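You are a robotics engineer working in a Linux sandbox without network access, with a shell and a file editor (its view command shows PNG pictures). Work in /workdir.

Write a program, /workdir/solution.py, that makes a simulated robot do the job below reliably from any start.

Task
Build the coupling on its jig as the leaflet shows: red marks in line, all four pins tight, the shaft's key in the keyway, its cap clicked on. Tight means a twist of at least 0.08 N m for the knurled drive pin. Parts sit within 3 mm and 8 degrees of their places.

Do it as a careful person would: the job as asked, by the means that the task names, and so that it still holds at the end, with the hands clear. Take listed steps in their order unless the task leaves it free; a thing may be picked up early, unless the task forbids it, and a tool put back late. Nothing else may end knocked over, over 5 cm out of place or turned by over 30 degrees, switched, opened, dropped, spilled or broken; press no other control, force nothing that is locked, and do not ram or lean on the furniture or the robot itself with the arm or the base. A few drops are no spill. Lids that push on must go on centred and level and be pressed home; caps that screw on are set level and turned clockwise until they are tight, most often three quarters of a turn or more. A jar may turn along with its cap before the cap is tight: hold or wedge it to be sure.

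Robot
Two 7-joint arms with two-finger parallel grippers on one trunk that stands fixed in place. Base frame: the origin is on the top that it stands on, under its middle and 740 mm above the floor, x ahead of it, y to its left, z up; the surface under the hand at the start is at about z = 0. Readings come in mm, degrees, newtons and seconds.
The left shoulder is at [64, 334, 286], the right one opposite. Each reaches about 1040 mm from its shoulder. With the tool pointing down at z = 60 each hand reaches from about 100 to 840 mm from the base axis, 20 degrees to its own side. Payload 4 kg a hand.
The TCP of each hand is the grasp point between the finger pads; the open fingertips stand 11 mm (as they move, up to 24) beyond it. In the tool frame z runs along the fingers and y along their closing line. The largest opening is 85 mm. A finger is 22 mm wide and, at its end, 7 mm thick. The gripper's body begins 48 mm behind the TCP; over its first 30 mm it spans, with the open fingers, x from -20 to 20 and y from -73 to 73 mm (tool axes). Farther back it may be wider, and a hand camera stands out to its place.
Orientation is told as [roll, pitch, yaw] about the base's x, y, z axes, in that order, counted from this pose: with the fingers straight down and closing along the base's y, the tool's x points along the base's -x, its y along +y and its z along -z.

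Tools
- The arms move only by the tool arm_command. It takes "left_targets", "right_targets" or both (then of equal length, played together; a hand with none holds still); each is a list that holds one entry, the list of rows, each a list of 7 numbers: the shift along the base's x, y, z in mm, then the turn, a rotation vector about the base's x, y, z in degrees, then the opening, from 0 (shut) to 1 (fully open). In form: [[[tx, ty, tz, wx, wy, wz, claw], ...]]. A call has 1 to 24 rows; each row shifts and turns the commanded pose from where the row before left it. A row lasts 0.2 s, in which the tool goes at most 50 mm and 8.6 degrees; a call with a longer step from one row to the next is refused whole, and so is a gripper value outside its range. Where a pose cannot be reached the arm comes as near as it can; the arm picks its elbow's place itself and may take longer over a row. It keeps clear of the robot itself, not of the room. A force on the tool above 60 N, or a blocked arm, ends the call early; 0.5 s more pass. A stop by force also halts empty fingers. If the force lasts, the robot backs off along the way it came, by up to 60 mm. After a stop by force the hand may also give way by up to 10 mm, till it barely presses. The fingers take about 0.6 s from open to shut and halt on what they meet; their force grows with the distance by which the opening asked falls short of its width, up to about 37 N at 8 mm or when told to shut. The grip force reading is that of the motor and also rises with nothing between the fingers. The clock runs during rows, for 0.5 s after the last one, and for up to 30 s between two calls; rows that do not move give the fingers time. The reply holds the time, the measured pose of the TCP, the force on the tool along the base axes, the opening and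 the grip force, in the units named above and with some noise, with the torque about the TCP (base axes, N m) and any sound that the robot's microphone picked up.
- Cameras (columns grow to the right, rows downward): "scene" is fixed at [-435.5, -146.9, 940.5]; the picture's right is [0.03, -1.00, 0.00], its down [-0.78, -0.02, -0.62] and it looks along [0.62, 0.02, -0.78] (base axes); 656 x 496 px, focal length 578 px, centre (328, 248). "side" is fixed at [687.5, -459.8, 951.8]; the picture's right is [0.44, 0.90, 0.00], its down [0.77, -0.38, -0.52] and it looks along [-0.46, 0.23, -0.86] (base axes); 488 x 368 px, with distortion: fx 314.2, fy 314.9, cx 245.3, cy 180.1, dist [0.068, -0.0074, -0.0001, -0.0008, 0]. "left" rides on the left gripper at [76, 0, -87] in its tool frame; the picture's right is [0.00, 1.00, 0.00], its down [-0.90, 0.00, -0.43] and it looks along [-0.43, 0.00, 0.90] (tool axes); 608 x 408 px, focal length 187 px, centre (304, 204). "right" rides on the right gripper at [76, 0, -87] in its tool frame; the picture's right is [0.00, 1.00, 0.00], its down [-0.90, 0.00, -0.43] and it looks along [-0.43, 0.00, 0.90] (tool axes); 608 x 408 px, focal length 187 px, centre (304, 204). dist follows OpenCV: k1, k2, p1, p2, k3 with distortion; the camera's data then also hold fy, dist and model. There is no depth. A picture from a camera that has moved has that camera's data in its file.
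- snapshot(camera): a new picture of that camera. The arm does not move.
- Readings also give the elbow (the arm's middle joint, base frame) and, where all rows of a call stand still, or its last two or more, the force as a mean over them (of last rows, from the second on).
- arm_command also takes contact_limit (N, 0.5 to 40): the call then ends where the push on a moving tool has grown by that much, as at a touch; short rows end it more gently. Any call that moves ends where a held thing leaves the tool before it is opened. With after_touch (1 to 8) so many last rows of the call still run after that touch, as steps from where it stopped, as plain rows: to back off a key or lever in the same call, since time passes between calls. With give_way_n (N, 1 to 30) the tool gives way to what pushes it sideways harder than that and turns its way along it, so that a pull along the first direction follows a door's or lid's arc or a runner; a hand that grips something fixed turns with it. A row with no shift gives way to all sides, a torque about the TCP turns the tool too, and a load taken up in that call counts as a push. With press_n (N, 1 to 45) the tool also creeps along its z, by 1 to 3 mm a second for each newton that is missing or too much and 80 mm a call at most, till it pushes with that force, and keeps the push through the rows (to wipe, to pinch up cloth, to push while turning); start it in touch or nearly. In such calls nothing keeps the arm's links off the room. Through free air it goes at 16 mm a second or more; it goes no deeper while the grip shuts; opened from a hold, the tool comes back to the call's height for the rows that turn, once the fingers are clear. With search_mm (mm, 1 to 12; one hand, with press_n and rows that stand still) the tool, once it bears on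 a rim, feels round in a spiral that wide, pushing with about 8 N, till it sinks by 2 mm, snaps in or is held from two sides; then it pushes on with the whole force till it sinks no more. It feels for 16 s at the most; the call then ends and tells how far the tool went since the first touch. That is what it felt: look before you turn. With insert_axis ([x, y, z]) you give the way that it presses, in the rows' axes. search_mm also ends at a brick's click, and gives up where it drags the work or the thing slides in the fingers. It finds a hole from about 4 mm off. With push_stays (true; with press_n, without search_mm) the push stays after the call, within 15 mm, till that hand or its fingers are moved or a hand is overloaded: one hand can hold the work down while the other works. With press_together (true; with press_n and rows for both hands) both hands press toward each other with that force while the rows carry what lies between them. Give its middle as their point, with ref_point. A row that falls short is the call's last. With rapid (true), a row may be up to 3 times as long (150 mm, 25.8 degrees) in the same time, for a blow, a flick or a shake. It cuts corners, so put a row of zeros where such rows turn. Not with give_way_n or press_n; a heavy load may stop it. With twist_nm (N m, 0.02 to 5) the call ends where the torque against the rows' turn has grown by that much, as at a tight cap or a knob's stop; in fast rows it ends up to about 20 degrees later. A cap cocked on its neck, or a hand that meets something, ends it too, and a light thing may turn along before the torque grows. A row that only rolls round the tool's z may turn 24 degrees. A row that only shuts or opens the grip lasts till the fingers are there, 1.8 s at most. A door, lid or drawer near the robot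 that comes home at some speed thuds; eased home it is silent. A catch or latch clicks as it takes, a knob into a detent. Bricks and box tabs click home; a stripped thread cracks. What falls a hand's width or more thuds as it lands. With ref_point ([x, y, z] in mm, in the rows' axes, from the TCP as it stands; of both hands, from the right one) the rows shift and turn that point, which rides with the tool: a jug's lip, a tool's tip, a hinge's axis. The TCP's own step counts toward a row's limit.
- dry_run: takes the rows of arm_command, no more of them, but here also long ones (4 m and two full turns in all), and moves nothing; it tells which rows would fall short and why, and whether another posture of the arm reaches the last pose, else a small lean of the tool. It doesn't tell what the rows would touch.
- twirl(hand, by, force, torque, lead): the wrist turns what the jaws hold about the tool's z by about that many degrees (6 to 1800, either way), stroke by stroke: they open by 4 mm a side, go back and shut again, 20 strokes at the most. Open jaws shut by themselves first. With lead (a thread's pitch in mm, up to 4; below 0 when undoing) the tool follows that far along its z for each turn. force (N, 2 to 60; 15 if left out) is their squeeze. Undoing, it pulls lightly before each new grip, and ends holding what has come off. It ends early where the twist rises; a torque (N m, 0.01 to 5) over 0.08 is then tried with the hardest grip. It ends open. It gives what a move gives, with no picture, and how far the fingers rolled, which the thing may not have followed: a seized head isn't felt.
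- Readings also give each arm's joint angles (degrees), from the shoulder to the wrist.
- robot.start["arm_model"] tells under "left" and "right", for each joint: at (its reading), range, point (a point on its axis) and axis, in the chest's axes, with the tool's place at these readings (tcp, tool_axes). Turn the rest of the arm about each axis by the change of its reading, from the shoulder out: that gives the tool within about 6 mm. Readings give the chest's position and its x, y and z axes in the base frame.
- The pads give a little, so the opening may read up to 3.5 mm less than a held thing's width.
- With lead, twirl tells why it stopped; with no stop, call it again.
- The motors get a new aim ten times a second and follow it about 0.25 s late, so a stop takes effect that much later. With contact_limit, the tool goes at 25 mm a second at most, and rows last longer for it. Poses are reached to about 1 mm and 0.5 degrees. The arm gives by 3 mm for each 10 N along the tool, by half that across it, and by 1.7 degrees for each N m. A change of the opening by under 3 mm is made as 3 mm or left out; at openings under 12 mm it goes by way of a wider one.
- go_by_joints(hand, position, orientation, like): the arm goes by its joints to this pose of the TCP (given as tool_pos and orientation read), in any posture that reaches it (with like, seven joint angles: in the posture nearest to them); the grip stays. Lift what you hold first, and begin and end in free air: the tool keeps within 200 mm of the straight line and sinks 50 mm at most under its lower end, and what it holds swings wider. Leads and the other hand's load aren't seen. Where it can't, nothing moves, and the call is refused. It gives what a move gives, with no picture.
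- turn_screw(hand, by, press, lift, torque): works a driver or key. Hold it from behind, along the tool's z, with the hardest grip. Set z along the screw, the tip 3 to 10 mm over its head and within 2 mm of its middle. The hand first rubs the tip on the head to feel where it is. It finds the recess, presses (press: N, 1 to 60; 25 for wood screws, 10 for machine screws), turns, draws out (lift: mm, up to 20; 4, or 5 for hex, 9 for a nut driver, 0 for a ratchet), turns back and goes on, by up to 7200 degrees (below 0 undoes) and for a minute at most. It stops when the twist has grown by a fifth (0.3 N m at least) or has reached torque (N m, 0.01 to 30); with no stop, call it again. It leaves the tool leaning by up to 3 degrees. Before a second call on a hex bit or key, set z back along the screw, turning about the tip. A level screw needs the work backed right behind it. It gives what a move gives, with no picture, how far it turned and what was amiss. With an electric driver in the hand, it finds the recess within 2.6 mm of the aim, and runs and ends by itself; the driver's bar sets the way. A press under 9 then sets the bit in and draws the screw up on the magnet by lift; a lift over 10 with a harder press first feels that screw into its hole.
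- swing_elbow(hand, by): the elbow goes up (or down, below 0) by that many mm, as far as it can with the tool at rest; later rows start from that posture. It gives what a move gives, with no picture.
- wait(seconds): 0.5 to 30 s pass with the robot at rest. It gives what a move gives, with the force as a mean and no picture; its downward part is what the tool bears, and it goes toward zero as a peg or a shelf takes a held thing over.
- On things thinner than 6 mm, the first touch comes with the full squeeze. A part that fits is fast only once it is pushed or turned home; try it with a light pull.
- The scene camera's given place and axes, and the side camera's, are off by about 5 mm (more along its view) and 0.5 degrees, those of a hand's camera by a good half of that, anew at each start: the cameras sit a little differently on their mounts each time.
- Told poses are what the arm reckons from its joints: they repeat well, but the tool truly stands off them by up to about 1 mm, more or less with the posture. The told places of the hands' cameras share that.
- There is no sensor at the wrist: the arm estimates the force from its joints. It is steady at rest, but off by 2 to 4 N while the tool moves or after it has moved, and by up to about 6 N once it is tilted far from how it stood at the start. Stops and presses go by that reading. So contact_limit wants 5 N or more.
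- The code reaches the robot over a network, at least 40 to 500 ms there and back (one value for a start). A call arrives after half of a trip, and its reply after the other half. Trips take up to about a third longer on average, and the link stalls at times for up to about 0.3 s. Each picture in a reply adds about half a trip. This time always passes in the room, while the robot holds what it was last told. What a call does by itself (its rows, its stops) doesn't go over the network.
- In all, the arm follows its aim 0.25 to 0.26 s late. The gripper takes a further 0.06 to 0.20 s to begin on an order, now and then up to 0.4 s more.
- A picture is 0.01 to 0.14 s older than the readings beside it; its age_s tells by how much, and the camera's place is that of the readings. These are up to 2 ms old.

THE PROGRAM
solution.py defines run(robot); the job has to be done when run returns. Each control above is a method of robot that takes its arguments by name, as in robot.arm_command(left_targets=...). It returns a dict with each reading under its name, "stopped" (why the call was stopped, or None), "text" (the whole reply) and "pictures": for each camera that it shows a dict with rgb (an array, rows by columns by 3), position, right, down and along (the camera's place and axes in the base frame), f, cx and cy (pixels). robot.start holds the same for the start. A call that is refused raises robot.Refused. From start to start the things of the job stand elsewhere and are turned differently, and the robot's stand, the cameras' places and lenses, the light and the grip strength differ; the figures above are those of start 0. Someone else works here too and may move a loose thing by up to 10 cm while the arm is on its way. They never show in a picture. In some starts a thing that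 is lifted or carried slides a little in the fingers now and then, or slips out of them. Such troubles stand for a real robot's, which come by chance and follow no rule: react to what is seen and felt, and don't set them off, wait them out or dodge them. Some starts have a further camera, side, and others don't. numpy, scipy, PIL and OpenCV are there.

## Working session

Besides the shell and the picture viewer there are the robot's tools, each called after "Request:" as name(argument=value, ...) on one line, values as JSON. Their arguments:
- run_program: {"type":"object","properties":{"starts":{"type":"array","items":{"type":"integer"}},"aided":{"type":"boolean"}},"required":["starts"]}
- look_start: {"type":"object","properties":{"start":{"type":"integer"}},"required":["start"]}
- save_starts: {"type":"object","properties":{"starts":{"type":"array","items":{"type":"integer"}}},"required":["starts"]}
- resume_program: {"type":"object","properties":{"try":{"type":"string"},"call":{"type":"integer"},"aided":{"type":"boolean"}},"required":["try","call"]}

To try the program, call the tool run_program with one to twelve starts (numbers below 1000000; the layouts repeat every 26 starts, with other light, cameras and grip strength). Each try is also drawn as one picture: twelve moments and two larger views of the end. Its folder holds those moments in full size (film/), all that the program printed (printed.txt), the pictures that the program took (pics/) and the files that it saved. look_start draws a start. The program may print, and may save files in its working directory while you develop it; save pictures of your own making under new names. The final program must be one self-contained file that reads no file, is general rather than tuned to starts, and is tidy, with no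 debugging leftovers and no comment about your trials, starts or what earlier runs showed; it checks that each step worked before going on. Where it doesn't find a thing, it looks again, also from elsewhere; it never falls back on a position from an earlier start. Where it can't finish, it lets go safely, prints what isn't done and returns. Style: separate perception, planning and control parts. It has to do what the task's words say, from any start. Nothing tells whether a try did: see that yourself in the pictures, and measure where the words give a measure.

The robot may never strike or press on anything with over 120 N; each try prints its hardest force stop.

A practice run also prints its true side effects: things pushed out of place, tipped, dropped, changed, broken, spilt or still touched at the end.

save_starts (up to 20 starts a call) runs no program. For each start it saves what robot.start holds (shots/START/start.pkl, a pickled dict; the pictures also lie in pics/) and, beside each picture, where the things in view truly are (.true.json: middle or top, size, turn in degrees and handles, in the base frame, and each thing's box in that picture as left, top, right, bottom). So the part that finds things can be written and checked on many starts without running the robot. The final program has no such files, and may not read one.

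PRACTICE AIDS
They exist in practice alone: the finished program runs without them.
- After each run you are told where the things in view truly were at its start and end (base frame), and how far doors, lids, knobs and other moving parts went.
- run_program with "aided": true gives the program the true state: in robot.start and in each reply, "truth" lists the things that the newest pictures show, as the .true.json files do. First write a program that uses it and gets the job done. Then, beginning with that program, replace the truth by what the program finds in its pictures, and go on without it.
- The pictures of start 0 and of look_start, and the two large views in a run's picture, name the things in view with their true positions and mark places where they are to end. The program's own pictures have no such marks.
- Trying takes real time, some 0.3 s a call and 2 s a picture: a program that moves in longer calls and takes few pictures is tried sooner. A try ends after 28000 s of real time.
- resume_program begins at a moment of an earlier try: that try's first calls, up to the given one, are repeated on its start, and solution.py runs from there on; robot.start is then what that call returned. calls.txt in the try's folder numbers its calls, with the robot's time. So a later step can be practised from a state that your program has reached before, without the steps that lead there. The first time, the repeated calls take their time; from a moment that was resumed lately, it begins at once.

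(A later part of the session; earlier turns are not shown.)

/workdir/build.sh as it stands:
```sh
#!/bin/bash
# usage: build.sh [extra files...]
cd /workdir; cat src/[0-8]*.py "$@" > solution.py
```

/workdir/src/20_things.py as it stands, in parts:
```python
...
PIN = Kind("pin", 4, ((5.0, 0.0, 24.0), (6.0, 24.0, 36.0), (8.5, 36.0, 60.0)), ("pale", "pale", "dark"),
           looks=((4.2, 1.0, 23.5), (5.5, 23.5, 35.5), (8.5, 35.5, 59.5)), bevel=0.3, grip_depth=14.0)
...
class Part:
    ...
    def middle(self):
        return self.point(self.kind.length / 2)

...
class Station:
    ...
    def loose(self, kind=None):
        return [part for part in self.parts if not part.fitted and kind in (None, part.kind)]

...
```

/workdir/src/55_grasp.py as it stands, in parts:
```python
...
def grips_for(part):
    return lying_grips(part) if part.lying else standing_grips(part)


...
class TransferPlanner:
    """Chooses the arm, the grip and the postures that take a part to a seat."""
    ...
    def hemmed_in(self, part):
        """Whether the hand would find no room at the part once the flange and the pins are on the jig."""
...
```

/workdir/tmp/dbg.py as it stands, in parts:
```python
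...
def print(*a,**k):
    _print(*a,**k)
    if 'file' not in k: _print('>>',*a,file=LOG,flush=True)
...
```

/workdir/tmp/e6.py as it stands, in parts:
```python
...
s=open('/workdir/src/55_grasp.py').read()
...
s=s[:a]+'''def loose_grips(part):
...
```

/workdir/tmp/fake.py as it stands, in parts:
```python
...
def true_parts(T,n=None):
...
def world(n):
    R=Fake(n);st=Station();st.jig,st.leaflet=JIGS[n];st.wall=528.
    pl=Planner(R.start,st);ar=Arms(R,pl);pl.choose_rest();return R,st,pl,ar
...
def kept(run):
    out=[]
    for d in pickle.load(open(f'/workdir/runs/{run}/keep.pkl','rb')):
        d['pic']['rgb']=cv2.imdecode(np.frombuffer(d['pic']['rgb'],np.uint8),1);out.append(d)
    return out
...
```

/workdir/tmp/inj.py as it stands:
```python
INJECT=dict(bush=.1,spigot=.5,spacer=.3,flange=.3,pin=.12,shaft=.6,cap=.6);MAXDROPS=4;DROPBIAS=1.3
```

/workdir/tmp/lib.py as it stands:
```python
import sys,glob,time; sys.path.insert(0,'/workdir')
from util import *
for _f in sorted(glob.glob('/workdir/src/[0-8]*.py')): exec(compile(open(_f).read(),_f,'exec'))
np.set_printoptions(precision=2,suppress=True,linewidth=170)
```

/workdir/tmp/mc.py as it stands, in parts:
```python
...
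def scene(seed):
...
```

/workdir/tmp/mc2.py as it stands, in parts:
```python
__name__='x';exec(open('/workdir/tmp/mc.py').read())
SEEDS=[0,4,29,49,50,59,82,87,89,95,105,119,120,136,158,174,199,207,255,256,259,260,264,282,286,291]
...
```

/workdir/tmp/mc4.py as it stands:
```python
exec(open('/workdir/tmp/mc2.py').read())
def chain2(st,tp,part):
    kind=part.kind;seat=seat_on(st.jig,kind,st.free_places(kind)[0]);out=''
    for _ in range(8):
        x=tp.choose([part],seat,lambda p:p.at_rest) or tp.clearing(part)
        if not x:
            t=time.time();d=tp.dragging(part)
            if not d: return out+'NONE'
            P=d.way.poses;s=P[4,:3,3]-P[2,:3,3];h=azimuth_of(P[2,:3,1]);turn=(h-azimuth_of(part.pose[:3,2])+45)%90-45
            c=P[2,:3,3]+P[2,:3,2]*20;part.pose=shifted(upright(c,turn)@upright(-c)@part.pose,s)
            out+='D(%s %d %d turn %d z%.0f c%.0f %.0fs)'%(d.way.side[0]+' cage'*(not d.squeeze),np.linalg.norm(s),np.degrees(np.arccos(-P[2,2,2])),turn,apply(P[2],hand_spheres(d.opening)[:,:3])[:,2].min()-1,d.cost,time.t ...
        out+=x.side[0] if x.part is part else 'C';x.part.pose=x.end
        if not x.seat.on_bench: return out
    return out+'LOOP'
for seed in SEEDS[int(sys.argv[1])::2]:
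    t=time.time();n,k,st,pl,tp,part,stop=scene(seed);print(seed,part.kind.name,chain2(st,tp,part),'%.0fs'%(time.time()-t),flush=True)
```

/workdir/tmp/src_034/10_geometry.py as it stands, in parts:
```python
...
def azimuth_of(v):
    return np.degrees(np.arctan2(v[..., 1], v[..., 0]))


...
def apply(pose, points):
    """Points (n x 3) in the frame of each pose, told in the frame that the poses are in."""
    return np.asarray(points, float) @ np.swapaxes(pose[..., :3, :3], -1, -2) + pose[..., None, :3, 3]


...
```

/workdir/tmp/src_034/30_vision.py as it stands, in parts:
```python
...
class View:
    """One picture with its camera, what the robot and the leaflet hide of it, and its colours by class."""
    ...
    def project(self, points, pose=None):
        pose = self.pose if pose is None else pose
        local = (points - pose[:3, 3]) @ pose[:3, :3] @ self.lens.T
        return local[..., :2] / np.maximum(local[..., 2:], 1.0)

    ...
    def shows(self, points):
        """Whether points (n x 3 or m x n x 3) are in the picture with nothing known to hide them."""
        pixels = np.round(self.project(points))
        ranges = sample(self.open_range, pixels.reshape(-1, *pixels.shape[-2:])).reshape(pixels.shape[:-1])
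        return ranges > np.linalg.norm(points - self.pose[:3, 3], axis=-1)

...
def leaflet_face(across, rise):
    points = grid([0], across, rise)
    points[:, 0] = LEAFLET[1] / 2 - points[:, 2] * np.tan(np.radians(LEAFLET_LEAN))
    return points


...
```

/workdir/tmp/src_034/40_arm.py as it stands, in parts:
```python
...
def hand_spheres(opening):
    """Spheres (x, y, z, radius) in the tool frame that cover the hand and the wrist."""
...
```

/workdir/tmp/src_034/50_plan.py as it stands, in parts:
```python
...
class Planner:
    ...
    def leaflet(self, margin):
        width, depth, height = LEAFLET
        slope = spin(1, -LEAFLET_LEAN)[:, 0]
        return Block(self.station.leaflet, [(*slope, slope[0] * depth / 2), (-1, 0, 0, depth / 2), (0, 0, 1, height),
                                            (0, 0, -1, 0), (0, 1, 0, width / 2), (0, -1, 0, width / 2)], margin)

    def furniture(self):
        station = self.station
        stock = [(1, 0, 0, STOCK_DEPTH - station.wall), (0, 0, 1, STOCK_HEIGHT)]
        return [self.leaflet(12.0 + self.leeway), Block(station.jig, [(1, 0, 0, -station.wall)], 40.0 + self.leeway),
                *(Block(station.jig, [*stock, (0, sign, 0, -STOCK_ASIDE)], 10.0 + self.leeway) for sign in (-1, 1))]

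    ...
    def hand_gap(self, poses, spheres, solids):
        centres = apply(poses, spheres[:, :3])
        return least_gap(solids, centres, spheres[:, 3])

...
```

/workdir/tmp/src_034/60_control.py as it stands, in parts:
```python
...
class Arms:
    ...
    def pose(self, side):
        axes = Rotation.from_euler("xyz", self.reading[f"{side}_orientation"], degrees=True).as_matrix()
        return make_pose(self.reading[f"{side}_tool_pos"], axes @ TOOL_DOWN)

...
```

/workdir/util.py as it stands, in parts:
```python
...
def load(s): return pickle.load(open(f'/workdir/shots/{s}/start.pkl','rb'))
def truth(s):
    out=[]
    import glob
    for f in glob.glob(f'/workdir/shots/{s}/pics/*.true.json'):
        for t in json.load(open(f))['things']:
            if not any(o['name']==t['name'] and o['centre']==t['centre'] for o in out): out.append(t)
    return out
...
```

Request:
run_program(starts=[77,78,79,80,81,96])

```text
start 77: the program ran to its end; ended at 2495 s after 713 calls; force stops 0; side effects: none; picture: runs/037_start77/film.png
truly, at the start (base frame, mm): buffer bush middle [387.0, -116.0, 12.0], turned 177.0 degrees; buffer bush middle [520.0, -307.0, 12.0], turned -76.0 degrees; buffer bush middle [316.0, -393.0, 12.0], turned 95.0 degrees; buffer bush middle [586.0, -566.0, 12.0], turned 51.0 degrees; centring spigot middle [147.0, -74.0, 17.0], turned 60.0 degrees; bronze spacer middle [222.0, -392.0, 5.0], turned -117.0 degrees; coupling flange middle [88.0, 87.0, 15.0], turned 134.0 degrees; keyed shaft middle [2.0, -213.0, 38.0], turned -10.0 degrees; shaft cap middle [337.0, -133.0, 9.0], turned 128.0 degrees; knurled drive pin middle [496.0, -619.0, 9.0], turned 174.0 degrees; knurled drive pin middle [257.0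, -131.0, 9.0], turned 111.0 degrees; knurled drive pin middle [463.0, -423.0, 9.0], turned -56.0 degrees; knurled drive pin middle [595.0, -389.0, 9.0], turned 82.0 degrees; leaflet middle [603.0, -63.0, 133.0], turned -31.0 degrees
truly, at the end (base frame, mm): buffer bush middle [332.0, -306.0, 58.0], turned 150.0 degrees; buffer bush middle [376.0, -262.0, 58.0], turned -30.0 degrees; buffer bush middle [288.0, -261.0, 58.0], turned 150.0 degrees; buffer bush middle [333.0, -218.0, 58.0], turned 0.0 degrees; centring spigot middle [332.0, -261.0, 63.0], turned 29.0 degrees; bronze spacer middle [332.0, -261.0, 67.0], turned -130.0 degrees; coupling flange middle [332.0, -262.0, 87.0], turned -46.0 degrees; keyed shaft middle [331.0, -263.0, 118.0], turned -48.0 degrees; shaft cap middle [332.0, -262.0, 150.0], turned 108.0 degrees; knurled drive pin middle [376.0, -262.0, 80.0], turned -29.0 degrees; knurled drive pin middle [333.0, -218.0, 80.0], turned -111.0 degrees; knurled drive pin middle [288.0, -261.0, 80.0], turned 57.0 degrees; knurled drive pin middle [332.0, -306.0, 80.0], turned -75.0 degrees; buffer box middle [290.0, 346.0, 26.0], turned -37.0 degrees
The coupling is built.

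start 78: the program ran to its end; ended at 2422 s after 762 calls; force stops 0; side effects: none; picture: runs/037_start78/film.png
truly, at the start (base frame, mm): buffer bush middle [101.0, -235.0, 12.0], turned 129.0 degrees; buffer bush middle [178.0, -277.0, 12.0], turned 96.0 degrees; buffer bush middle [496.0, -204.0, 12.0], turned 83.0 degrees; buffer bush middle [475.0, -379.0, 12.0], turned -118.0 degrees; centring spigot middle [11.0, -179.0, 17.0], turned 35.0 degrees; bronze spacer middle [243.0, -33.0, 5.0], turned -54.0 degrees; coupling flange middle [-4.0, 194.0, 15.0], turned 73.0 degrees; keyed shaft middle [180.0, -47.0, 38.0], turned 50.0 degrees; shaft cap middle [184.0, 48.0, 9.0], turned 22.0 degrees; knurled drive pin middle [438.0, -160.0, 9.0], turned 92.0 degrees; knurled drive pin middle [190.0, -140.0, 15.0], turned 111.0 degrees; knurled drive pin middle [529.0, -483.0, 9.0], turned 51.0 degrees; knurled drive pin middle [360.0, -299.0, 9.0], turned 156.0 degrees; leaflet middle [531.0, -36.0, 133.0], turned -43.0 degrees
truly, at the end (base frame, mm): buffer bush middle [218.0, -191.0, 58.0], turned 150.0 degrees; buffer bush middle [261.0, -235.0, 58.0], turned 93.0 degrees; buffer bush middle [306.0, -191.0, 58.0], turned 60.0 degrees; buffer bush middle [262.0, -147.0, 58.0], turned -30.0 degrees; centring spigot middle [262.0, -191.0, 63.0], turned 43.0 degrees; bronze spacer middle [262.0, -191.0, 67.0], turned -70.0 degrees; coupling flange middle [262.0, -191.0, 87.0], turned -46.0 degrees; keyed shaft middle [261.0, -193.0, 118.0], turned -48.0 degrees; shaft cap middle [262.0, -192.0, 150.0], turned 138.0 degrees; knurled drive pin middle [261.0, -235.0, 80.0], turned -64.0 degrees; knurled drive pin middle [306.0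, -192.0, 80.0], turned -48.0 degrees; knurled drive pin middle [218.0, -191.0, 80.0], turned 59.0 degrees; knurled drive pin middle [262.0, -147.0, 80.0], turned 58.0 degrees; buffer box middle [219.0, 417.0, 26.0], turned -37.0 degrees
put in pin 1: the right arm was stopped on its way: stopped (right hand): the held thing left the tool; the commanded pose is now the measured one
The pin was found again.
put in pin 4: no clear way to carry the pin
The coupling is built.

start 79: the program ran to its end; ended at 2176 s after 655 calls; force stops 0; side effects: none; picture: runs/037_start79/film.png
truly, at the start (base frame, mm): buffer bush middle [184.0, 194.0, 12.0], turned 176.0 degrees; buffer bush middle [260.0, -73.0, 12.0], turned 73.0 degrees; buffer bush middle [384.0, -171.0, 12.0], turned -83.0 degrees; buffer bush middle [91.0, -69.0, 12.0], turned 24.0 degrees; centring spigot middle [152.0, -27.0, 17.0], turned -120.0 degrees; bronze spacer middle [250.0, 285.0, 5.0], turned 44.0 degrees; coupling flange middle [209.0, 498.0, 15.0], turned 27.0 degrees; keyed shaft middle [333.0, 226.0, 38.0], turned -144.0 degrees; shaft cap middle [99.0, 166.0, 9.0], turned -160.0 degrees; knurled drive pin middle [370.0, 66.0, 9.0], turned 66.0 degrees; knurled drive pin middle [293.0, 90.0, 9.0], turned 13.0 degrees; knurled drive pin middle [-44.0, -114.0, 9.0], turned -178.0 degrees; knurled drive pin middle [219.0, -252.0, 9.0], turned 115.0 degrees; leaflet middle [538.0, 103.0, 133.0], turned -83.0 degrees; buffer box middle [600.0, 540.0, 26.0], turned -82.0 degrees
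truly, at the end (base frame, mm): buffer bush middle [169.0, 49.0, 58.0], turned -135.0 degrees; buffer bush middle [231.0, 49.0, 58.0], turned 105.0 degrees; buffer bush middle [231.0, 111.0, 58.0], turned -45.0 degrees; buffer bush middle [168.0, 111.0, 58.0], turned 75.0 degrees; centring spigot middle [200.0, 80.0, 63.0], turned -163.0 degrees; bronze spacer middle [200.0, 80.0, 67.0], turned -31.0 degrees; coupling flange middle [200.0, 80.0, 87.0], turned -90.0 degrees; keyed shaft middle [198.0, 80.0, 118.0], turned -88.0 degrees; shaft cap middle [200.0, 80.0, 150.0], turned -173.0 degrees; knurled drive pin middle [169.0, 48.0, 80.0], turned -92.0 degrees; knurled drive pin middle [168.0, 111.0, 80.0], turned -78.0 degrees; knurled drive pin middle [231.0, 111.0, 80.0], turned 61.0 degrees; knurled drive pin middle [231.0, 49.0, 80.0], turned -48.0 degrees
The coupling is built.

start 80: the program ran to its end; ended at 2431 s after 731 calls; force stops 0; side effects: none; picture: runs/037_start80/film.png
truly, at the start (base frame, mm): buffer bush middle [41.0, 84.0, 12.0], turned -23.0 degrees; buffer bush middle [304.0, 47.0, 12.0], turned -106.0 degrees; buffer bush middle [284.0, -148.0, 12.0], turned -119.0 degrees; buffer bush middle [182.0, -194.0, 12.0], turned -3.0 degrees; centring spigot middle [86.0, 246.0, 17.0], turned -10.0 degrees; bronze spacer middle [209.0, 269.0, 5.0], turned -172.0 degrees; coupling flange middle [205.0, 440.0, 15.0], turned 144.0 degrees; keyed shaft middle [290.0, 245.0, 38.0], turned -13.0 degrees; shaft cap middle [304.0, 303.0, 9.0], turned 126.0 degrees; knurled drive pin middle [237.0, -126.0, 9.0], turned 149.0 degrees; knurled drive pin middle [117.0, 147.0, 9.0], turned 160.0 degrees; knurled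 drive pin middle [287.0, -208.0, 9.0], turned -57.0 degrees; knurled drive pin middle [217.0, -36.0, 9.0], turned 144.0 degrees; leaflet middle [492.0, 24.0, 133.0], turned -77.0 degrees; buffer box middle [600.0, 590.0, 26.0], turned -82.0 degrees
truly, at the end (base frame, mm): buffer bush middle [169.0, 162.0, 58.0], turned -15.0 degrees; buffer bush middle [169.0, 99.0, 58.0], turned -104.0 degrees; buffer bush middle [231.0, 99.0, 58.0], turned -75.0 degrees; buffer bush middle [231.0, 161.0, 58.0], turned -75.0 degrees; centring spigot middle [200.0, 130.0, 63.0], turned 7.0 degrees; bronze spacer middle [200.0, 130.0, 67.0], turned -142.0 degrees; coupling flange middle [200.0, 130.0, 87.0], turned -91.0 degrees; keyed shaft middle [199.0, 130.0, 118.0], turned -92.0 degrees; shaft cap middle [200.0, 130.0, 150.0], turned 156.0 degrees; knurled drive pin middle [232.0, 161.0, 80.0], turned 32.0 degrees; knurled drive pin middle [169.0, 162.0, 80.0], turned 135.0 degrees; knurled drive pin middle [231.0, 99.0, 80.0], turned -55.0 degrees; knurled drive pin middle [169.0, 100.0, 80.0], turned -88.0 degrees
put in pin 2: the pin slipped in the fingers
The pin was found again.
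put in pin 3: the left arm was stopped on its way: stopped (left hand): the held thing left the tool; the commanded pose is now the measured one
The pin was found again.
The coupling is built.

start 81: the program ran to its end; ended at 2596 s after 814 calls; force stops 0; side effects: none; picture: runs/037_start81/film.png
truly, at the start (base frame, mm): buffer bush middle [521.0, -251.0, 12.0], turned 167.0 degrees; buffer bush middle [510.0, -378.0, 12.0], turned 171.0 degrees; buffer bush middle [463.0, -222.0, 12.0], turned -23.0 degrees; buffer bush middle [511.0, -310.0, 12.0], turned -146.0 degrees; centring spigot middle [169.0, -358.0, 17.0], turned 60.0 degrees; bronze spacer middle [377.0, -141.0, 5.0], turned 14.0 degrees; coupling flange middle [228.0, 84.0, 15.0], turned 132.0 degrees; keyed shaft middle [249.0, -142.0, 38.0], turned -77.0 degrees; shaft cap middle [68.0, -207.0, 9.0], turned -169.0 degrees; knurled drive pin middle [170.0, -250.0, 9.0], turned -139.0 degrees; knurled drive pin middle [553.0, -578.0, 9.0], turned 3.0 degrees; knurled drive pin middle [416.0, -356.0, 9.0], turned 7.0 degrees; knurled drive pin middle [388.0, -515.0, 9.0], turned -40.0 degrees; leaflet middle [578.0, -58.0, 133.0], turned -52.0 degrees
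truly, at the end (base frame, mm): buffer bush middle [288.0, -262.0, 58.0], turned -125.0 degrees; buffer bush middle [376.0, -261.0, 58.0], turned -120.0 degrees; buffer bush middle [333.0, -306.0, 58.0], turned -59.0 degrees; buffer bush middle [332.0, -218.0, 58.0], turned -91.0 degrees; centring spigot middle [332.0, -262.0, 63.0], turned 44.0 degrees; bronze spacer middle [332.0, -262.0, 67.0], turned 14.0 degrees; coupling flange middle [332.0, -262.0, 87.0], turned -44.0 degrees; keyed shaft middle [331.0, -263.0, 118.0], turned -42.0 degrees; shaft cap middle [332.0, -262.0, 150.0], turned -103.0 degrees; knurled drive pin middle [376.0, -261.0, 80.0], turned -4.0 degrees; knurled drive pin middle [288.0, -262.0, 80.0], turned -112.0 degrees; knurled drive pin middle [332.0, -218.0, 80.0], turned 34.0 degrees; knurled drive pin middle [333.0, -306.0, 80.0], turned -101.0 degrees; buffer box middle [290.0, 346.0, 26.0], turned -37.0 degrees
put in the spigot: the left arm was stopped on its way: stopped (left hand): the held thing left the tool; the commanded pose is now the measured one
The spigot was found again.
put in pin 1: the pin does not show in its seat
The pin was found again.
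put in pin 1: the right arm was stopped on its way: stopped (right hand): the held thing left the tool; the commanded pose is now the measured one
The pin was found again.
The coupling is built.

start 96: the program ran to its end; ended at 2078 s after 631 calls; force stops 0; side effects: none; picture: runs/037_start96/film.png
truly, at the start (base frame, mm): buffer bush middle [458.0, -288.0, 12.0], turned -13.0 degrees; buffer bush middle [648.0, -336.0, 12.0], turned 90.0 degrees; buffer bush middle [457.0, -556.0, 12.0], turned -119.0 degrees; buffer bush middle [562.0, -408.0, 12.0], turned 26.0 degrees; centring spigot middle [121.0, -378.0, 17.0], turned 82.0 degrees; bronze spacer middle [235.0, -369.0, 5.0], turned 159.0 degrees; coupling flange middle [244.0, -37.0, 15.0], turned -29.0 degrees; keyed shaft middle [457.0, -222.0, 38.0], turned -85.0 degrees; shaft cap middle [378.0, -135.0, 9.0], turned -158.0 degrees; knurled drive pin middle [334.0, -530.0, 9.0], turned -125.0 degrees; knurled drive pin middle [446.0, -366.0, 9.0], turned 144.0 degrees; knurled drive pin middle [532.0, -316.0, 9.0], turned -7.0 degrees; knurled drive pin middle [302.0, -347.0, 9.0], turned -56.0 degrees; leaflet middle [574.0, -28.0, 133.0], turned -30.0 degrees
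truly, at the end (base frame, mm): buffer bush middle [333.0, -306.0, 58.0], turned -28.0 degrees; buffer bush middle [288.0, -262.0, 58.0], turned -120.0 degrees; buffer bush middle [332.0, -218.0, 58.0], turned 30.0 degrees; buffer bush middle [376.0, -261.0, 58.0], turned -30.0 degrees; centring spigot middle [332.0, -262.0, 63.0], turned -49.0 degrees; bronze spacer middle [332.0, -262.0, 67.0], turned 175.0 degrees; coupling flange middle [332.0, -262.0, 87.0], turned -44.0 degrees; keyed shaft middle [331.0, -263.0, 118.0], turned -45.0 degrees; shaft cap middle [332.0, -262.0, 150.0], turned -114.0 degrees; knurled drive pin middle [333.0, -306.0, 80.0], turned -56.0 degrees; knurled drive pin middle [376.0, -261.0, 80.0], turned 29.0 degrees; knurled drive pin middle [332.0, -218.0, 80.0], turned 106.0 degrees; knurled drive pin middle [288.0, -262.0, 80.0], turned 103.0 degrees; buffer box middle [290.0, 346.0, 26.0], turned -37.0 degrees
The coupling is built.
```

```bash
cd /workdir; cat tmp/t44a.txt tmp/t44b.txt | grep -c . ; grep "NONE\|FAIL" tmp/t44a.txt tmp/t44b.txt; flt(){ grep -v look_from | cut -c1-200 | awk '/go_by/{if(!/stopped/ && !hold) next} /TRANSFER/{hold=1} /^>>/{hold=0} {print}'; }; sed -n '/STEP put in pin 4/,/STEP tighten pin 1/p' runs/037_start78/log.txt | flt | head -40; echo; sed -n '/STEP put in pin 1/,/STEP put in pin 2/p' runs/037_start81/log.txt | flt | head -60
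```

```text
17
tmp/t44a.txt:5 136s room:pinNONE room:pinNONE bus:l2/5 bus:r2/4 bus:r1/4 bus:r1/3 spi:l2/2 spa:l1/2 fla:l1/3 pin:r2/3 pin:r1/5 pin:l3/3 pin:NONE sha:l3/3 cap:l2/3
STEP put in pin 4 after call 437
TRANSFER pin [ 239.  -306.3    8.5] left stage 0 0 17.0 29.0 4.8 [74.3 56.7  0.  55.9  0.  67.4 -3.6] [55.  46.1  0.  88.7  0.  45.2 35. ]
   438 1188.2 set_opening arm_c l  [199.1, 291.1, 448.3] [1.9, -2.5, -1.4] 29.5 
   439 1191.6 <genexpr> go_by r  [242.4, -592.2, 301.0] [-0.4, 0.8, -0.6] 26.5 
   440 1195.2 <genexpr> go_by r  [-175.9, -613.3, 447.9] [0.8, -0.7, 0.9] 26.5 
   441 1198.4 <genexpr> go_by l  [365.4, 26.7, 392.1] [1.7, -1.0, -0.1] 29.5 
   442 1201.1 <genexpr> go_by l  [232.1, -288.8, 136.4] [1.6, -2.0, -1.2] 29.5 
   443 1202.2 <genexpr> go_by l  [232.4, -288.2, 86.1] [1.6, -2.3, 0.0] 29.5 
   444 look left confirm
     refine pin 0.55 no truth
     refine pin 0.57 no truth
   445 1204.1 move arm_c l  [232.9, -288.1, 57.1] [1.0, -1.8, -0.4] 29.5 
   446 1205.2 move arm_c l  [232.2, -288.3, 56.4] [1.8, -1.2, -1.1] 29.5 
   447 1207.5 move arm_c l {'contact_limit': 7.0} [232.0, -288.6, 26.2] [2.4, -2.3, -0.7] 29.5 
   448 1208.7 move arm_c l  [231.9, -288.1, 26.7] [1.7, -2.7, -0.8] 29.2 
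   449 1210.0 set_opening arm_c l  [233.3, -288.1, 26.7] [2.9, -0.8, -0.1] 17.2 
   450 1216.3 move arm_c l  [232.3, -287.2, 46.7] [1.7, -1.9, -1.3] 17.2 
   451 1217.3 <genexpr> go_by l  [239.2, -290.4, 87.3] [1.3, -2.0, -3.6] 17.2 
   452 1219.4 <genexpr> go_by l  [406.4, -243.0, 41.8] [2.0, -2.1, -1.0] 17.2 
   453 1220.9 <genexpr> go_by l  [428.4, -183.2, 42.1] [1.0, -2.3, -1.1] 17.2 
   454 1222.9 <genexpr> go_by l  [360.4, -102.4, 47.2] [1.7, -2.7, -1.3] 17.2 
   455 1224.3 move arm_c l {'contact_limit': 7.0} [360.5, -101.4, 37.9] [1.3, -2.9, -1.3] 17.2 
   456 1226.4 move arm_c l {'contact_limit': 6.0} [361.3, -102.3, 26.8] [1.9, -2.2, 1.1] 17.2 
   457 1227.6 set_opening arm_c l  [361.2, -102.2, 25.7] [1.4, -2.3, -1.1] 26.0 
   458 1229.2 move arm_c l  [361.2, -102.6, 76.0] [2.2, -2.2, 0.3] 26.0 
TRANSFER pin [ 360.7 -121.1    8.5] left  22 -68 17.0 37.0 4.8 [ 66.3  37.8  33.1 112.  -66.7  39.5 103.7] [141.5  75.4  69.5  91.4   3.   48.6  81.9]
   459 1231.8 set_opening arm_c l  [361.1, -102.5, 75.7] [2.1, -2.1, 0.2] 37.2 
   460 1236.0 <genexpr> go_by l  [360.4, -74.0, 84.6] [1.3, -2.2, -1.4] 37.2 
   461 look left confirm
     refine pin 0.60 no truth
TRANSFER pin [ 355.8 -122.     8.5] left  22 -68 17.0 37.0 4.5 [ 67.   37.6  33.2 112.5 -67.   39.3 103.9] [141.5  75.4  69.5  91.4   3.   48.6  81.9]
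   462 1239.9 set_opening arm_c l  [360.3, -74.0, 84.4] [1.2, -2.3, -1.4] 37.2 
   463 1240.7 <genexpr> go_by l  [356.0, -74.9, 84.4] [1.9, -2.5, -1.5] 37.2 
   464 look left confirm
     refine pin 0.65 no truth
   465 1242.4 move arm_c l  [354.7, -85.3, 56.3] [3.0, -1.8, 0.0] 37.2 
   466 1243.6 move arm_c l  [354.5, -86.3, 57.3] [3.4, -2.1, -0.3] 37.2 
   467 1246.0 move arm_c l {'contact_limit': 7.0} [354.6, -97.8, 28.7] [2.4, -2.3, -1.1] 37.2 
   468 1247.2 move arm_c l  [354.7, -96.2, 29.1] [2.6, -2.6, -1.5] 37.2 
   469 1248.5 set_opening arm_c l  [354.6, -96.2, 29.2] [2.1, -2.4, -0.5] 17.2 

STEP put in pin 1 after call 271
TRANSFER pin [ 552.9 -577.9    8.5] right  35 -55 17.0 37.0 2.8 [-46.1  36.7   0.  121.7 -95.3  26.2 140.3] [-42.7  36.4   0.  121.2 -39.4  71.4 -17.2]
   272 739.7 set_opening arm_c r  [331.6, -290.6, 208.5] [1.2, 0.8, -1.3] 37.1 
   273 751.1 <genexpr> go_by r  [492.1, -582.2, 77.7] [0.6, 0.0, -1.3] 37.1 
   274 look right confirm
     refine pin 0.55 no truth
   275 752.9 move arm_c r  [508.9, -581.6, 52.4] [0.7, -0.1, -0.1] 37.1 
   276 754.1 move arm_c r  [509.6, -580.7, 53.5] [0.8, -0.4, -0.6] 37.1 
   277 756.6 move arm_c r {'contact_limit': 7.0} [526.0, -580.3, 27.8] [1.4, -1.2, 0.3] 37.1 
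   278 757.9 move arm_c r  [525.9, -580.5, 29.2] [1.3, -1.2, -0.3] 37.1 
   279 759.3 set_opening arm_c r  [525.9, -580.6, 29.1] [1.3, -1.5, -0.3] 17.6 
   280 764.5 move arm_c r  [526.5, -579.9, 48.3] [1.3, 0.0, -2.7] 17.6 
   281 766.8 <genexpr> go_by r  [432.3, -564.6, 42.4] [2.1, -1.4, -0.8] 17.6 
   282 771.8 <genexpr> go_by r  [348.1, -488.8, 67.9] [1.4, -0.6, -2.6] 17.6 
   283 774.8 <genexpr> go_by r  [336.4, -424.9, 74.6] [1.2, 0.7, -1.0] 17.6 
   284 776.2 <genexpr> go_by r  [330.9, -390.3, 156.6] [0.4, 1.5, -1.0] 17.6 
   285 777.5 <genexpr> go_by r  [331.6, -326.0, 156.9] [0.8, 0.6, -1.7] 17.6 
   286 look right see_coupling
     in hand no truth base [ 331.2 -265.9] -135.7
   287 779.5 move arm_c r {'contact_limit': 7.0} [331.0, -330.2, 144.8] [0.1, -0.2, -1.5] 17.6 
   288 780.8 move arm_c r  [330.3, -331.0, 144.6] [0.4, 0.0, -1.6] 17.6 
   289 782.8 move arm_c r {'contact_limit': 6.0} [330.4, -331.6, 140.1] [-0.3, -0.3, 1.8] 17.6 ['stopped in row 7 (right hand): the force on the tool changed by as much as was asked; the ']
   290 784.5 move arm_c r {'contact_limit': 10.0} [330.4, -331.5, 139.7] [2.2, 0.9, 2.2] 17.3 ['stopped in row 5 (right hand): the force on the tool changed by as much as was asked; the ']
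   291 801.8 insert arm_c r {'press_n': 9.0, 'insert_axis': [0, 0, -1], 'search_mm': 5.0} [325.0, -332.3, 138.4] [1.1, -0.5, 6.5] 17.3 ['the right tool went since the first touch: [-5.2, -0.5, -1.2]']
   292 820.2 insert arm_c r {'press_n': 9.0, 'insert_axis': [0, 0, -1], 'search_mm': 5.0} [329.4, -338.6, 115.6] [1.6, -0.6, 2.3] 17.3 ['the right tool went since the first touch: [4.2, -6.6, -22.8]',
   293 821.5 set_opening arm_c r  [329.4, -338.6, 115.6] [1.6, 0.5, 0.6] 25.9 
   294 823.2 move arm_c r  [329.5, -378.9, 144.3] [0.9, 0.9, 2.5] 25.9 
   295 826.6 <genexpr> go_by r  [360.6, -261.9, 221.5] [0.5, -0.4, -1.0] 25.9 
   297 830.8 <genexpr> go_by r  [331.9, -233.6, 221.0] [2.1, 2.0, 0.1] 25.9 
   299 837.2 <genexpr> go_by r  [332.3, -261.7, 224.6] [1.4, 0.4, 0.1] 25.9 
   301 849.6 <genexpr> go_by r  [331.5, -290.2, 221.2] [1.4, 0.2, -2.8] 25.9 
     seat pin 0.18 False no truth
>> put in pin 1: the pin does not show in its seat
     seat pin 0.18 False no truth
     seat pin 0.16 False no truth
     seat pin 0.18 False no truth
     seat pin 0.19 False no truth
     spots [array([ 308.1, -371.4,    0. ]), array([ 170.1, -530.4,    0. ]), array([398.1, -50.4,   0. ]), array([302.1, -50.4,   0. ])]
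     stray pin at [ 308.1 -371.4   26. ] [326, 329, 332, 335] sure 0.36 [ 316.6 -356.8   13.4] no truth 5s
>> The pin was found again.
TRANSFER pin [ 316.6 -356.8   13.4] right stage 50 45 17.0 37.0 2.6 [-89.2  49.9 -26.5 129.2 -27.   41.2 154.2] [ -6.5  55.  -24.7 101.8 -21.1  53.9 138.8]
   336 949.2 set_opening arm_c r  [308.0, -371.1, 110.7] [2.7, 0.6, 0.2] 37.1 
   337 961.7 <genexpr> go_by r  [281.2, -424.3, 68.1] [2.1, -0.6, -0.4] 37.1 
   338 look right confirm
     refine pin 0.56 no truth
   339 963.5 move arm_c r  [290.5, -404.5, 48.2] [0.9, -1.3, -0.9] 37.1 
   340 964.8 move arm_c r  [291.2, -405.4, 48.4] [0.8, -1.4, -1.6] 37.1 
   341 967.1 move arm_c r {'contact_limit': 7.0} [302.2, -384.8, 30.8] [0.4, -0.5, -0.5] 37.1 
   342 968.4 move arm_c r  [301.9, -384.9, 28.8] [0.8, 0.1, -0.3] 37.1 
   343 969.8 set_opening arm_c r  [301.8, -385.0, 28.8] [0.4, -0.3, -0.6] 17.6 
   344 975.8 move arm_c r  [301.2, -388.6, 49.2] [1.8, -0.5, -0.7] 17.6 
   345 978.1 <genexpr> go_by r  [279.2, -544.3, 46.4] [1.1, 1.0, -2.0] 17.6 
   346 980.1 <genexpr> go_by r  [429.7, -462.2, 96.0] [3.0, -0.9, -1.0] 17.6 
   347 982.3 <genexpr> go_by r  [469.2, -386.7, 52.1] [0.1, 0.9, 0.3] 17.6 
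   348 985.1 <genexpr> go_by r  [370.1, -70.8, 41.7] [2.0, 1.3, -1.7] 17.6 
   349 986.1 <genexpr> go_by r  [366.0, -98.5, 47.4] [1.1, 2.5, -2.4] 17.6 
   350 987.6 move arm_c r {'contact_limit': 7.0} [365.6, -98.3, 39.0] [2.7, 1.1, -1.8] 17.6 
   351 990.1 move arm_c r {'contact_limit': 6.0} [366.1, -97.9, 28.9] [0.8, 0.5, 0.0] 17.6 ['stopped in row 9 (right hand): the force on the tool changed by as much as was asked; the ']
   352 991.5 set_opening arm_c r  [366.1, -97.9, 28.9] [0.9, 0.5, -0.6] 27.2 
   353 993.2 move arm_c r  [391.6, -123.2, 64.6] [2.2, 0.7, -1.3] 27.2 
```

```bash
cd /workdir && flt(){ grep -v look_from | cut -c1-200 | awk '/go_by/{if(!/stopped/ && !hold) next} /TRANSFER/{hold=1} /^>>/{hold=0} {print}'; }; sed -n '/STEP put in pin 4/,/STEP tighten pin 1/p' runs/037_start78/log.txt | flt | sed -n 41,60p; grep "TRANSFER pin\|STEP make\|>>" runs/032_start57/log.txt | cut -c1-200; python - <<'EOF'
exec(open('/workdir/tmp/fake.py').read())
R,st,pl,ar=world(5);print(st.jig[:3,3],azimuth_of(st.jig[:3,0]),st.leaflet[:3,3],azimuth_of(st.leaflet[:3,0]))
for t in truth(5): 
    if 'pin' in t['name'] or 'leaf' in t['name']: print(t['name'],t['centre'],t['tilt'],t['yaw'])
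print([(p.middle,azimuth_of(p.pose[:3,2])) for p in true_parts(truth(5),5) if p.kind is PIN])
import glob
for r in glob.glob('runs/*_start57')+glob.glob('runs/*_start31'):
    S=sorted(glob.glob(r+'/state_*.pkl'),key=lambda f:int(f.split('_')[-1][:-4]));s=pickle.load(open(S[2],'rb'))['station']
    print(r,s[0][:3,3],s[1][:3,3],azimuth_of(s[1][:3,0]),[(Part(PIN,p).middle,round(azimuth_of(p[:3,2]))) for n,p,f in s[3] if n=='pin'])
EOF
```

```text
   470 1279.7 set_opening arm_c l  [354.6, -96.2, 29.1] [2.2, -2.5, -0.8] 26.5 
   471 1281.3 move arm_c l  [353.6, -77.1, 74.7] [2.7, -3.4, -1.2] 26.5 
>> put in pin 4: no clear way to carry the pin
TRANSFER pin [ 355.4 -121.9    8.5] left stage 0 0 60.0 80.0 2.6 [ 56.7  44.    0.   84.1   0.   51.9 -58.2] [ 58.   40.7   0.  102.2   0.   37.1 -88. ]
   472 1299.5 set_opening arm_c l  [353.7, -77.2, 74.5] [2.6, -3.4, -1.1] 80.8 
   473 1307.2 <genexpr> go_by l  [294.1, -22.1, 99.2] [1.2, -2.0, -1.3] 80.8 
   474 1309.5 <genexpr> go_by l  [355.4, -121.7, 83.9] [0.6, -3.1, -1.3] 80.8 
   475 look left confirm
     refine pin 0.66 no truth
   476 1311.2 move arm_c l  [353.2, -122.4, 54.6] [1.2, -0.9, -1.1] 80.8 
   477 1313.6 move arm_c l {'contact_limit': 7.0} [353.3, -122.6, 24.8] [1.8, -1.8, -0.5] 80.8 
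   478 1315.4 set_opening arm_c l  [353.4, -122.8, 25.5] [2.3, -1.2, 1.7] 60.0 
   479 1317.3 move arm_c l  [353.0, -122.0, 44.0] [1.7, -2.3, -1.8] 60.0 
   480 1318.4 <genexpr> go_by l  [351.8, -83.6, 41.1] [1.7, -1.6, -2.1] 60.0 
   481 1320.5 <genexpr> go_by l  [304.5, -64.5, 44.6] [1.0, -2.0, -2.2] 60.0 
   482 1321.8 move arm_c l {'contact_limit': 7.0} [304.4, -64.0, 36.1] [1.1, -2.1, -2.2] 60.0 
   483 1324.2 move arm_c l {'contact_limit': 6.0} [305.0, -64.1, 25.5] [1.0, -3.2, 0.6] 60.0 
   484 1325.4 set_opening arm_c l  [304.8, -63.8, 24.4] [1.0, -3.2, -1.6] 69.2 
   485 1326.9 move arm_c l  [304.8, -63.1, 74.8] [2.1, -2.5, -1.2] 69.2 
TRANSFER pin [304.5 -64.2   8.5] right  45 -45 17.0 37.0 4.1 [  78.9   53.     0.    89.7   28.6   76.1 -155.8] [ 81.7  29.    0.  122.4  25.7  69.9  17.1]
STEP make room after call 55
TRANSFER pin [ 480.3 -282.6    8.5] right  22 -68 17.0 37.0 3.0 [-15.4  52.2 -25.4  77.3   9.8  73.7 146.8] [-46.5  46.8   0.  117.5 -40.6  79.6 -10.9]
TRANSFER pin [ 540.2 -449.6    8.5] right  35 -55 17.0 37.0 3.2 [  12.3   35.8    0.   124.5   82.5   32.3 -144.3] [-20.8  54.3 -24.8  81.5  -7.2  95.6 -31.2]
TRANSFER pin [ 569.5 -376.6    8.5] right  22 -68 17.0 37.0 3.0 [-20.3  63.  -22.4  50.8   9.6  88.3 149.7] [ 64.6  49.9   0.  105.6  36.9  87.3  15.6]
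>> put in pin 3: the hand did not get hold of the pin
TRANSFER pin [ 405.5 -464.1    8.5] right  45 -45 17.0 24.0 5.1 [-53.8  62.9 -22.6  69.5  -3.8  88.4 146.6] [ 22.   45.3 -28.2  91.6  25.8  94.7  -0.4]
TRANSFER pin [ 571.1 -377.9    8.5] right stage 22 22 17.0 37.0 3.9 [-18.9  39.  -32.2 111.6  69.   35.9 -97.9] [  38.4   38.3  -33.1  130.6  104.2   26.8 -117.3]
>> put in pin 4: the pin is not where it was
>> The pin was found again.
TRANSFER pin [ 505.6 -300.     8.5] right  22 -68 17.0 37.0 3.3 [-10.2  47.7   0.   81.2 -15.3  68.7 146.8] [ 77.4  45.2   0.  126.9  41.   73.9   5.6]
>> The coupling is built.
[ 328. -260.    0.] -136.0 [ 559.42 -127.5     0.  ] -136.5
knurled drive pin [570.0, -376.0, 9.0] 90 -124.0
knurled drive pin [482.0, -283.0, 9.0] 90 157.0
knurled drive pin [406.0, -464.0, 9.0] 90 107.0
knurled drive pin [541.0, -447.0, 9.0] 90 -53.0
leaflet [560.0, -126.0, 133.0] 0 -46.0
[(array([ 570. , -376. ,    8.5]), np.float64(-34.99999999999998)), (array([ 482. , -283. ,    8.5]), np.float64(-24.999999999999993)), (array([ 406. , -464. ,    8.5]), np.float64(-65.00000000000006)), (array([ 541. , -447. ,    8.5]), np.float64(130.0))]
runs/032_start57 [ 331.85 -262.19    0.  ] [ 559.42 -117.5     0.  ] -135.5 [(array([ 480.33, -282.64,    8.5 ]), -24), (array([ 569.5 , -376.59,    8.5 ]), -35), (array([ 540.16, -449.62,    8.5 ]), 125), (array([ 405.47, -464.14,    8.5 ]), -71)]
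runs/026_start31 [ 332.35 -261.71    0.  ] [ 555.99 -130.01    0.  ] -136.5 [(array([ 570.42, -375.38,    8.5 ]), -34), (array([ 542.19, -447.54,    8.5 ]), 127), (array([ 481.65, -281.85,    8.5 ]), -25), (array([ 406.81, -463.15,    8.5 ]), -73)]
```

```bash
cd /workdir && cat tmp/t44a.txt tmp/t44b.txt | grep -c . ; grep "NONE\|FAIL" tmp/t44a.txt tmp/t44b.txt; python - <<'EOF'
exec(open('/workdir/tmp/fake.py').read())
R,st,pl,ar=world(5);st.parts=true_parts(truth(5),5);st.surveyed=True;tp=TransferPlanner(pl);pl.joints=dict(pl.rest)
print([(p.kind.name,p.middle) for p in st.parts])
for p in st.loose(PIN):
    print(p.middle,tp.hemmed_in(p),apply(np.linalg.inv(st.leaflet),[p.middle]),apply(np.linalg.inv(st.jig),[p.middle]))
    g=grips_for(p);print([round(pl.hand_gap(x.poses,hand_spheres(x.width+7),[pl.leaflet(12.)])[0]) for x in g[:11]],[round(pl.hand_gap(x.poses,hand_spheres(x.width+7),pl.furniture()[1:])[0]) for x in g[:11]])
EOF
```

```text
18
tmp/t44a.txt:5 136s room:pinNONE room:pinNONE bus:l2/5 bus:r2/4 bus:r1/4 bus:r1/3 spi:l2/2 spa:l1/2 fla:l1/3 pin:r2/3 pin:r1/5 pin:l3/3 pin:NONE sha:l3/3 cap:l2/3
[('bush', array([ 569., -534.,   12.])), ('bush', array([ 261., -157.,   12.])), ('bush', array([ 317., -403.,   12.])), ('bush', array([ 622., -432.,   12.])), ('spigot', array([  82., -188.,   17.])), ('spacer', array([ 381., -150.,    5.])), ('flange', array([213.,  -9.,  15.])), ('shaft', array([ 441., -189.,   38.])), ('cap', array([ 163., -323.,    9.])), ('pin', array([ 570. , -376. ,    8.5])), ('pin', array([ 482. , -283. ,    8.5])), ('pin', array([ 406. , -464. ,    8.5])), ('pin', array([ 541. , -447. ,    8.5]))]
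[ 570.  -376.     8.5] False [[163.38 187.54   8.5 ]] [[-93.5  251.55   8.5 ]]
[13, 13, 10, 20, 22, 26, 26, 29, 29, 28, 21] [40, 40, 40, 40, 40, 40, 40, 40, 40, 40, 40]
[ 482.  -283.     8.5] False [[163.2   59.51   8.5 ]] [[-94.8  123.52   8.5 ]]
[-3, 5, -13, 15, 17, 23, 23, 26, 26, 26, 25] [40, 40, 40, 40, 40, 40, 40, 40, 40, 40, 40]
[ 406.  -464.     8.5] True [[342.92 138.49   8.5 ]] [[ 85.6  200.93   8.5 ]]
[40, 40, 40, 40, 40, 40, 40, 40, 40, 40, 40] [40, 40, 40, 40, 40, 40, 40, 40, 40, 40, 40]
[ 541.  -447.     8.5] False [[233.29 219.08   8.5 ]] [[-23.32 282.48   8.5 ]]
[40, 40, 40, 40, 40, 40, 40, 40, 40, 40, 40] [40, 40, 40, 40, 40, 40, 40, 40, 40, 40, 40]
```

```bash
cd /workdir && ls; ls tmp/*.png | head -30; ls runs/00[1-3]*
```

```text
build.sh
pics
res.sh
runs
shots
solution.py
src
src_018
src_020
src_024
src_030
start0
tmp
util.py
tmp/a.png
tmp/b.png
tmp/m0.png
tmp/m1.png
tmp/m2.png
tmp/m3.png
tmp/m4.png
tmp/o.png
calls.txt
film
film.png
out.pkl
pics
printed.txt
solution.py
```

```bash
cd /workdir && cat > tmp/t71.py <<'EOF'
exec(open('/workdir/tmp/fake.py').read())
best=[]
for run in ('037_start79','037_start80'):
  for d in kept(run):
    if d['leaflet'] is None: continue
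    v=View(d['cam'],d['pic'],d['sph'].astype(float));L=d['leaflet']
    if d['fix'] is not None: v.pose=v.told@d['fix']
    C=apply(L,leaflet_face([-210,210],[5,262]));G=apply(L,leaflet_face(np.linspace(-200,200,9),np.linspace(10,250,6)))
    if ((C-v.pose[:3,3])@v.pose[:3,2]>20).all():
        u=v.project(C);a=cv2.contourArea(np.float32(u[[0,1,3,2]]))*v.shows(G).mean()**6;best.append((a,run,d['n'],v,u))
best.sort(key=lambda b:-b[0]);ims=[]
for a,run,n,v,u in best[:2]:
    print(a,run,n);H=cv2.getPerspectiveTransform(np.float32(u),np.float32([[0,500],[0,0],[700,500],[700,0]]));ims.append(cv2.warpPerspective(np.uint8(v.rgb),H,(700,500),flags=cv2.INTER_CUBIC))
cv2.imwrite('tmp/o.png',np.hstack(ims)[...,::-1])
EOF
python tmp/t71.py
```

```text
58833.32206870999 037_start80 368
57366.18815012471 037_start80 477
```

View /workdir/tmp/o.png

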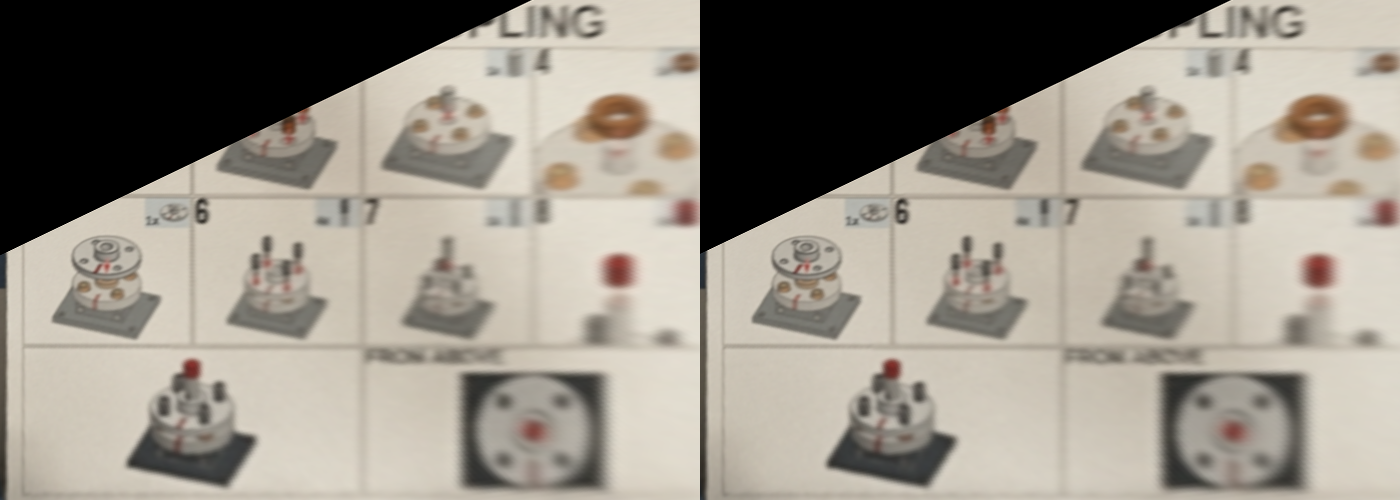

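```bash
cd /workdir && cat > tmp/mc5.py <<'EOF'
__name__='x';exec(open('/workdir/tmp/mc.py').read())
src=open('/workdir/tmp/mc4.py').read();exec(src[src.index('def chain2'):src.index('for seed in SEEDS')])
for seed in range(int(sys.argv[1]),int(sys.argv[2])):
    t=time.time();s=scene(seed)
    if not s: continue
    n,k,st,pl,tp,part,stop=s;j=apply(np.linalg.inv(st.jig),[part.middle])[0][:2].round()
    print(seed,'layout',n,part.kind.name,stop,part.middle[:2].round(),'jig',j,chain2(st,tp,part),'%.0fs'%(time.time()-t),flush=True)
EOF
export OMP_NUM_THREADS=1 OPENBLAS_NUM_THREADS=1; (nohup python tmp/mc5.py 300 450 > tmp/mc_c.txt 2>&1 &); (nohup python tmp/mc5.py 450 600 > tmp/mc_d.txt 2>&1 &); ./build.sh tmp/dbg.py tmp/inj.py
```

```text
(no output)
```

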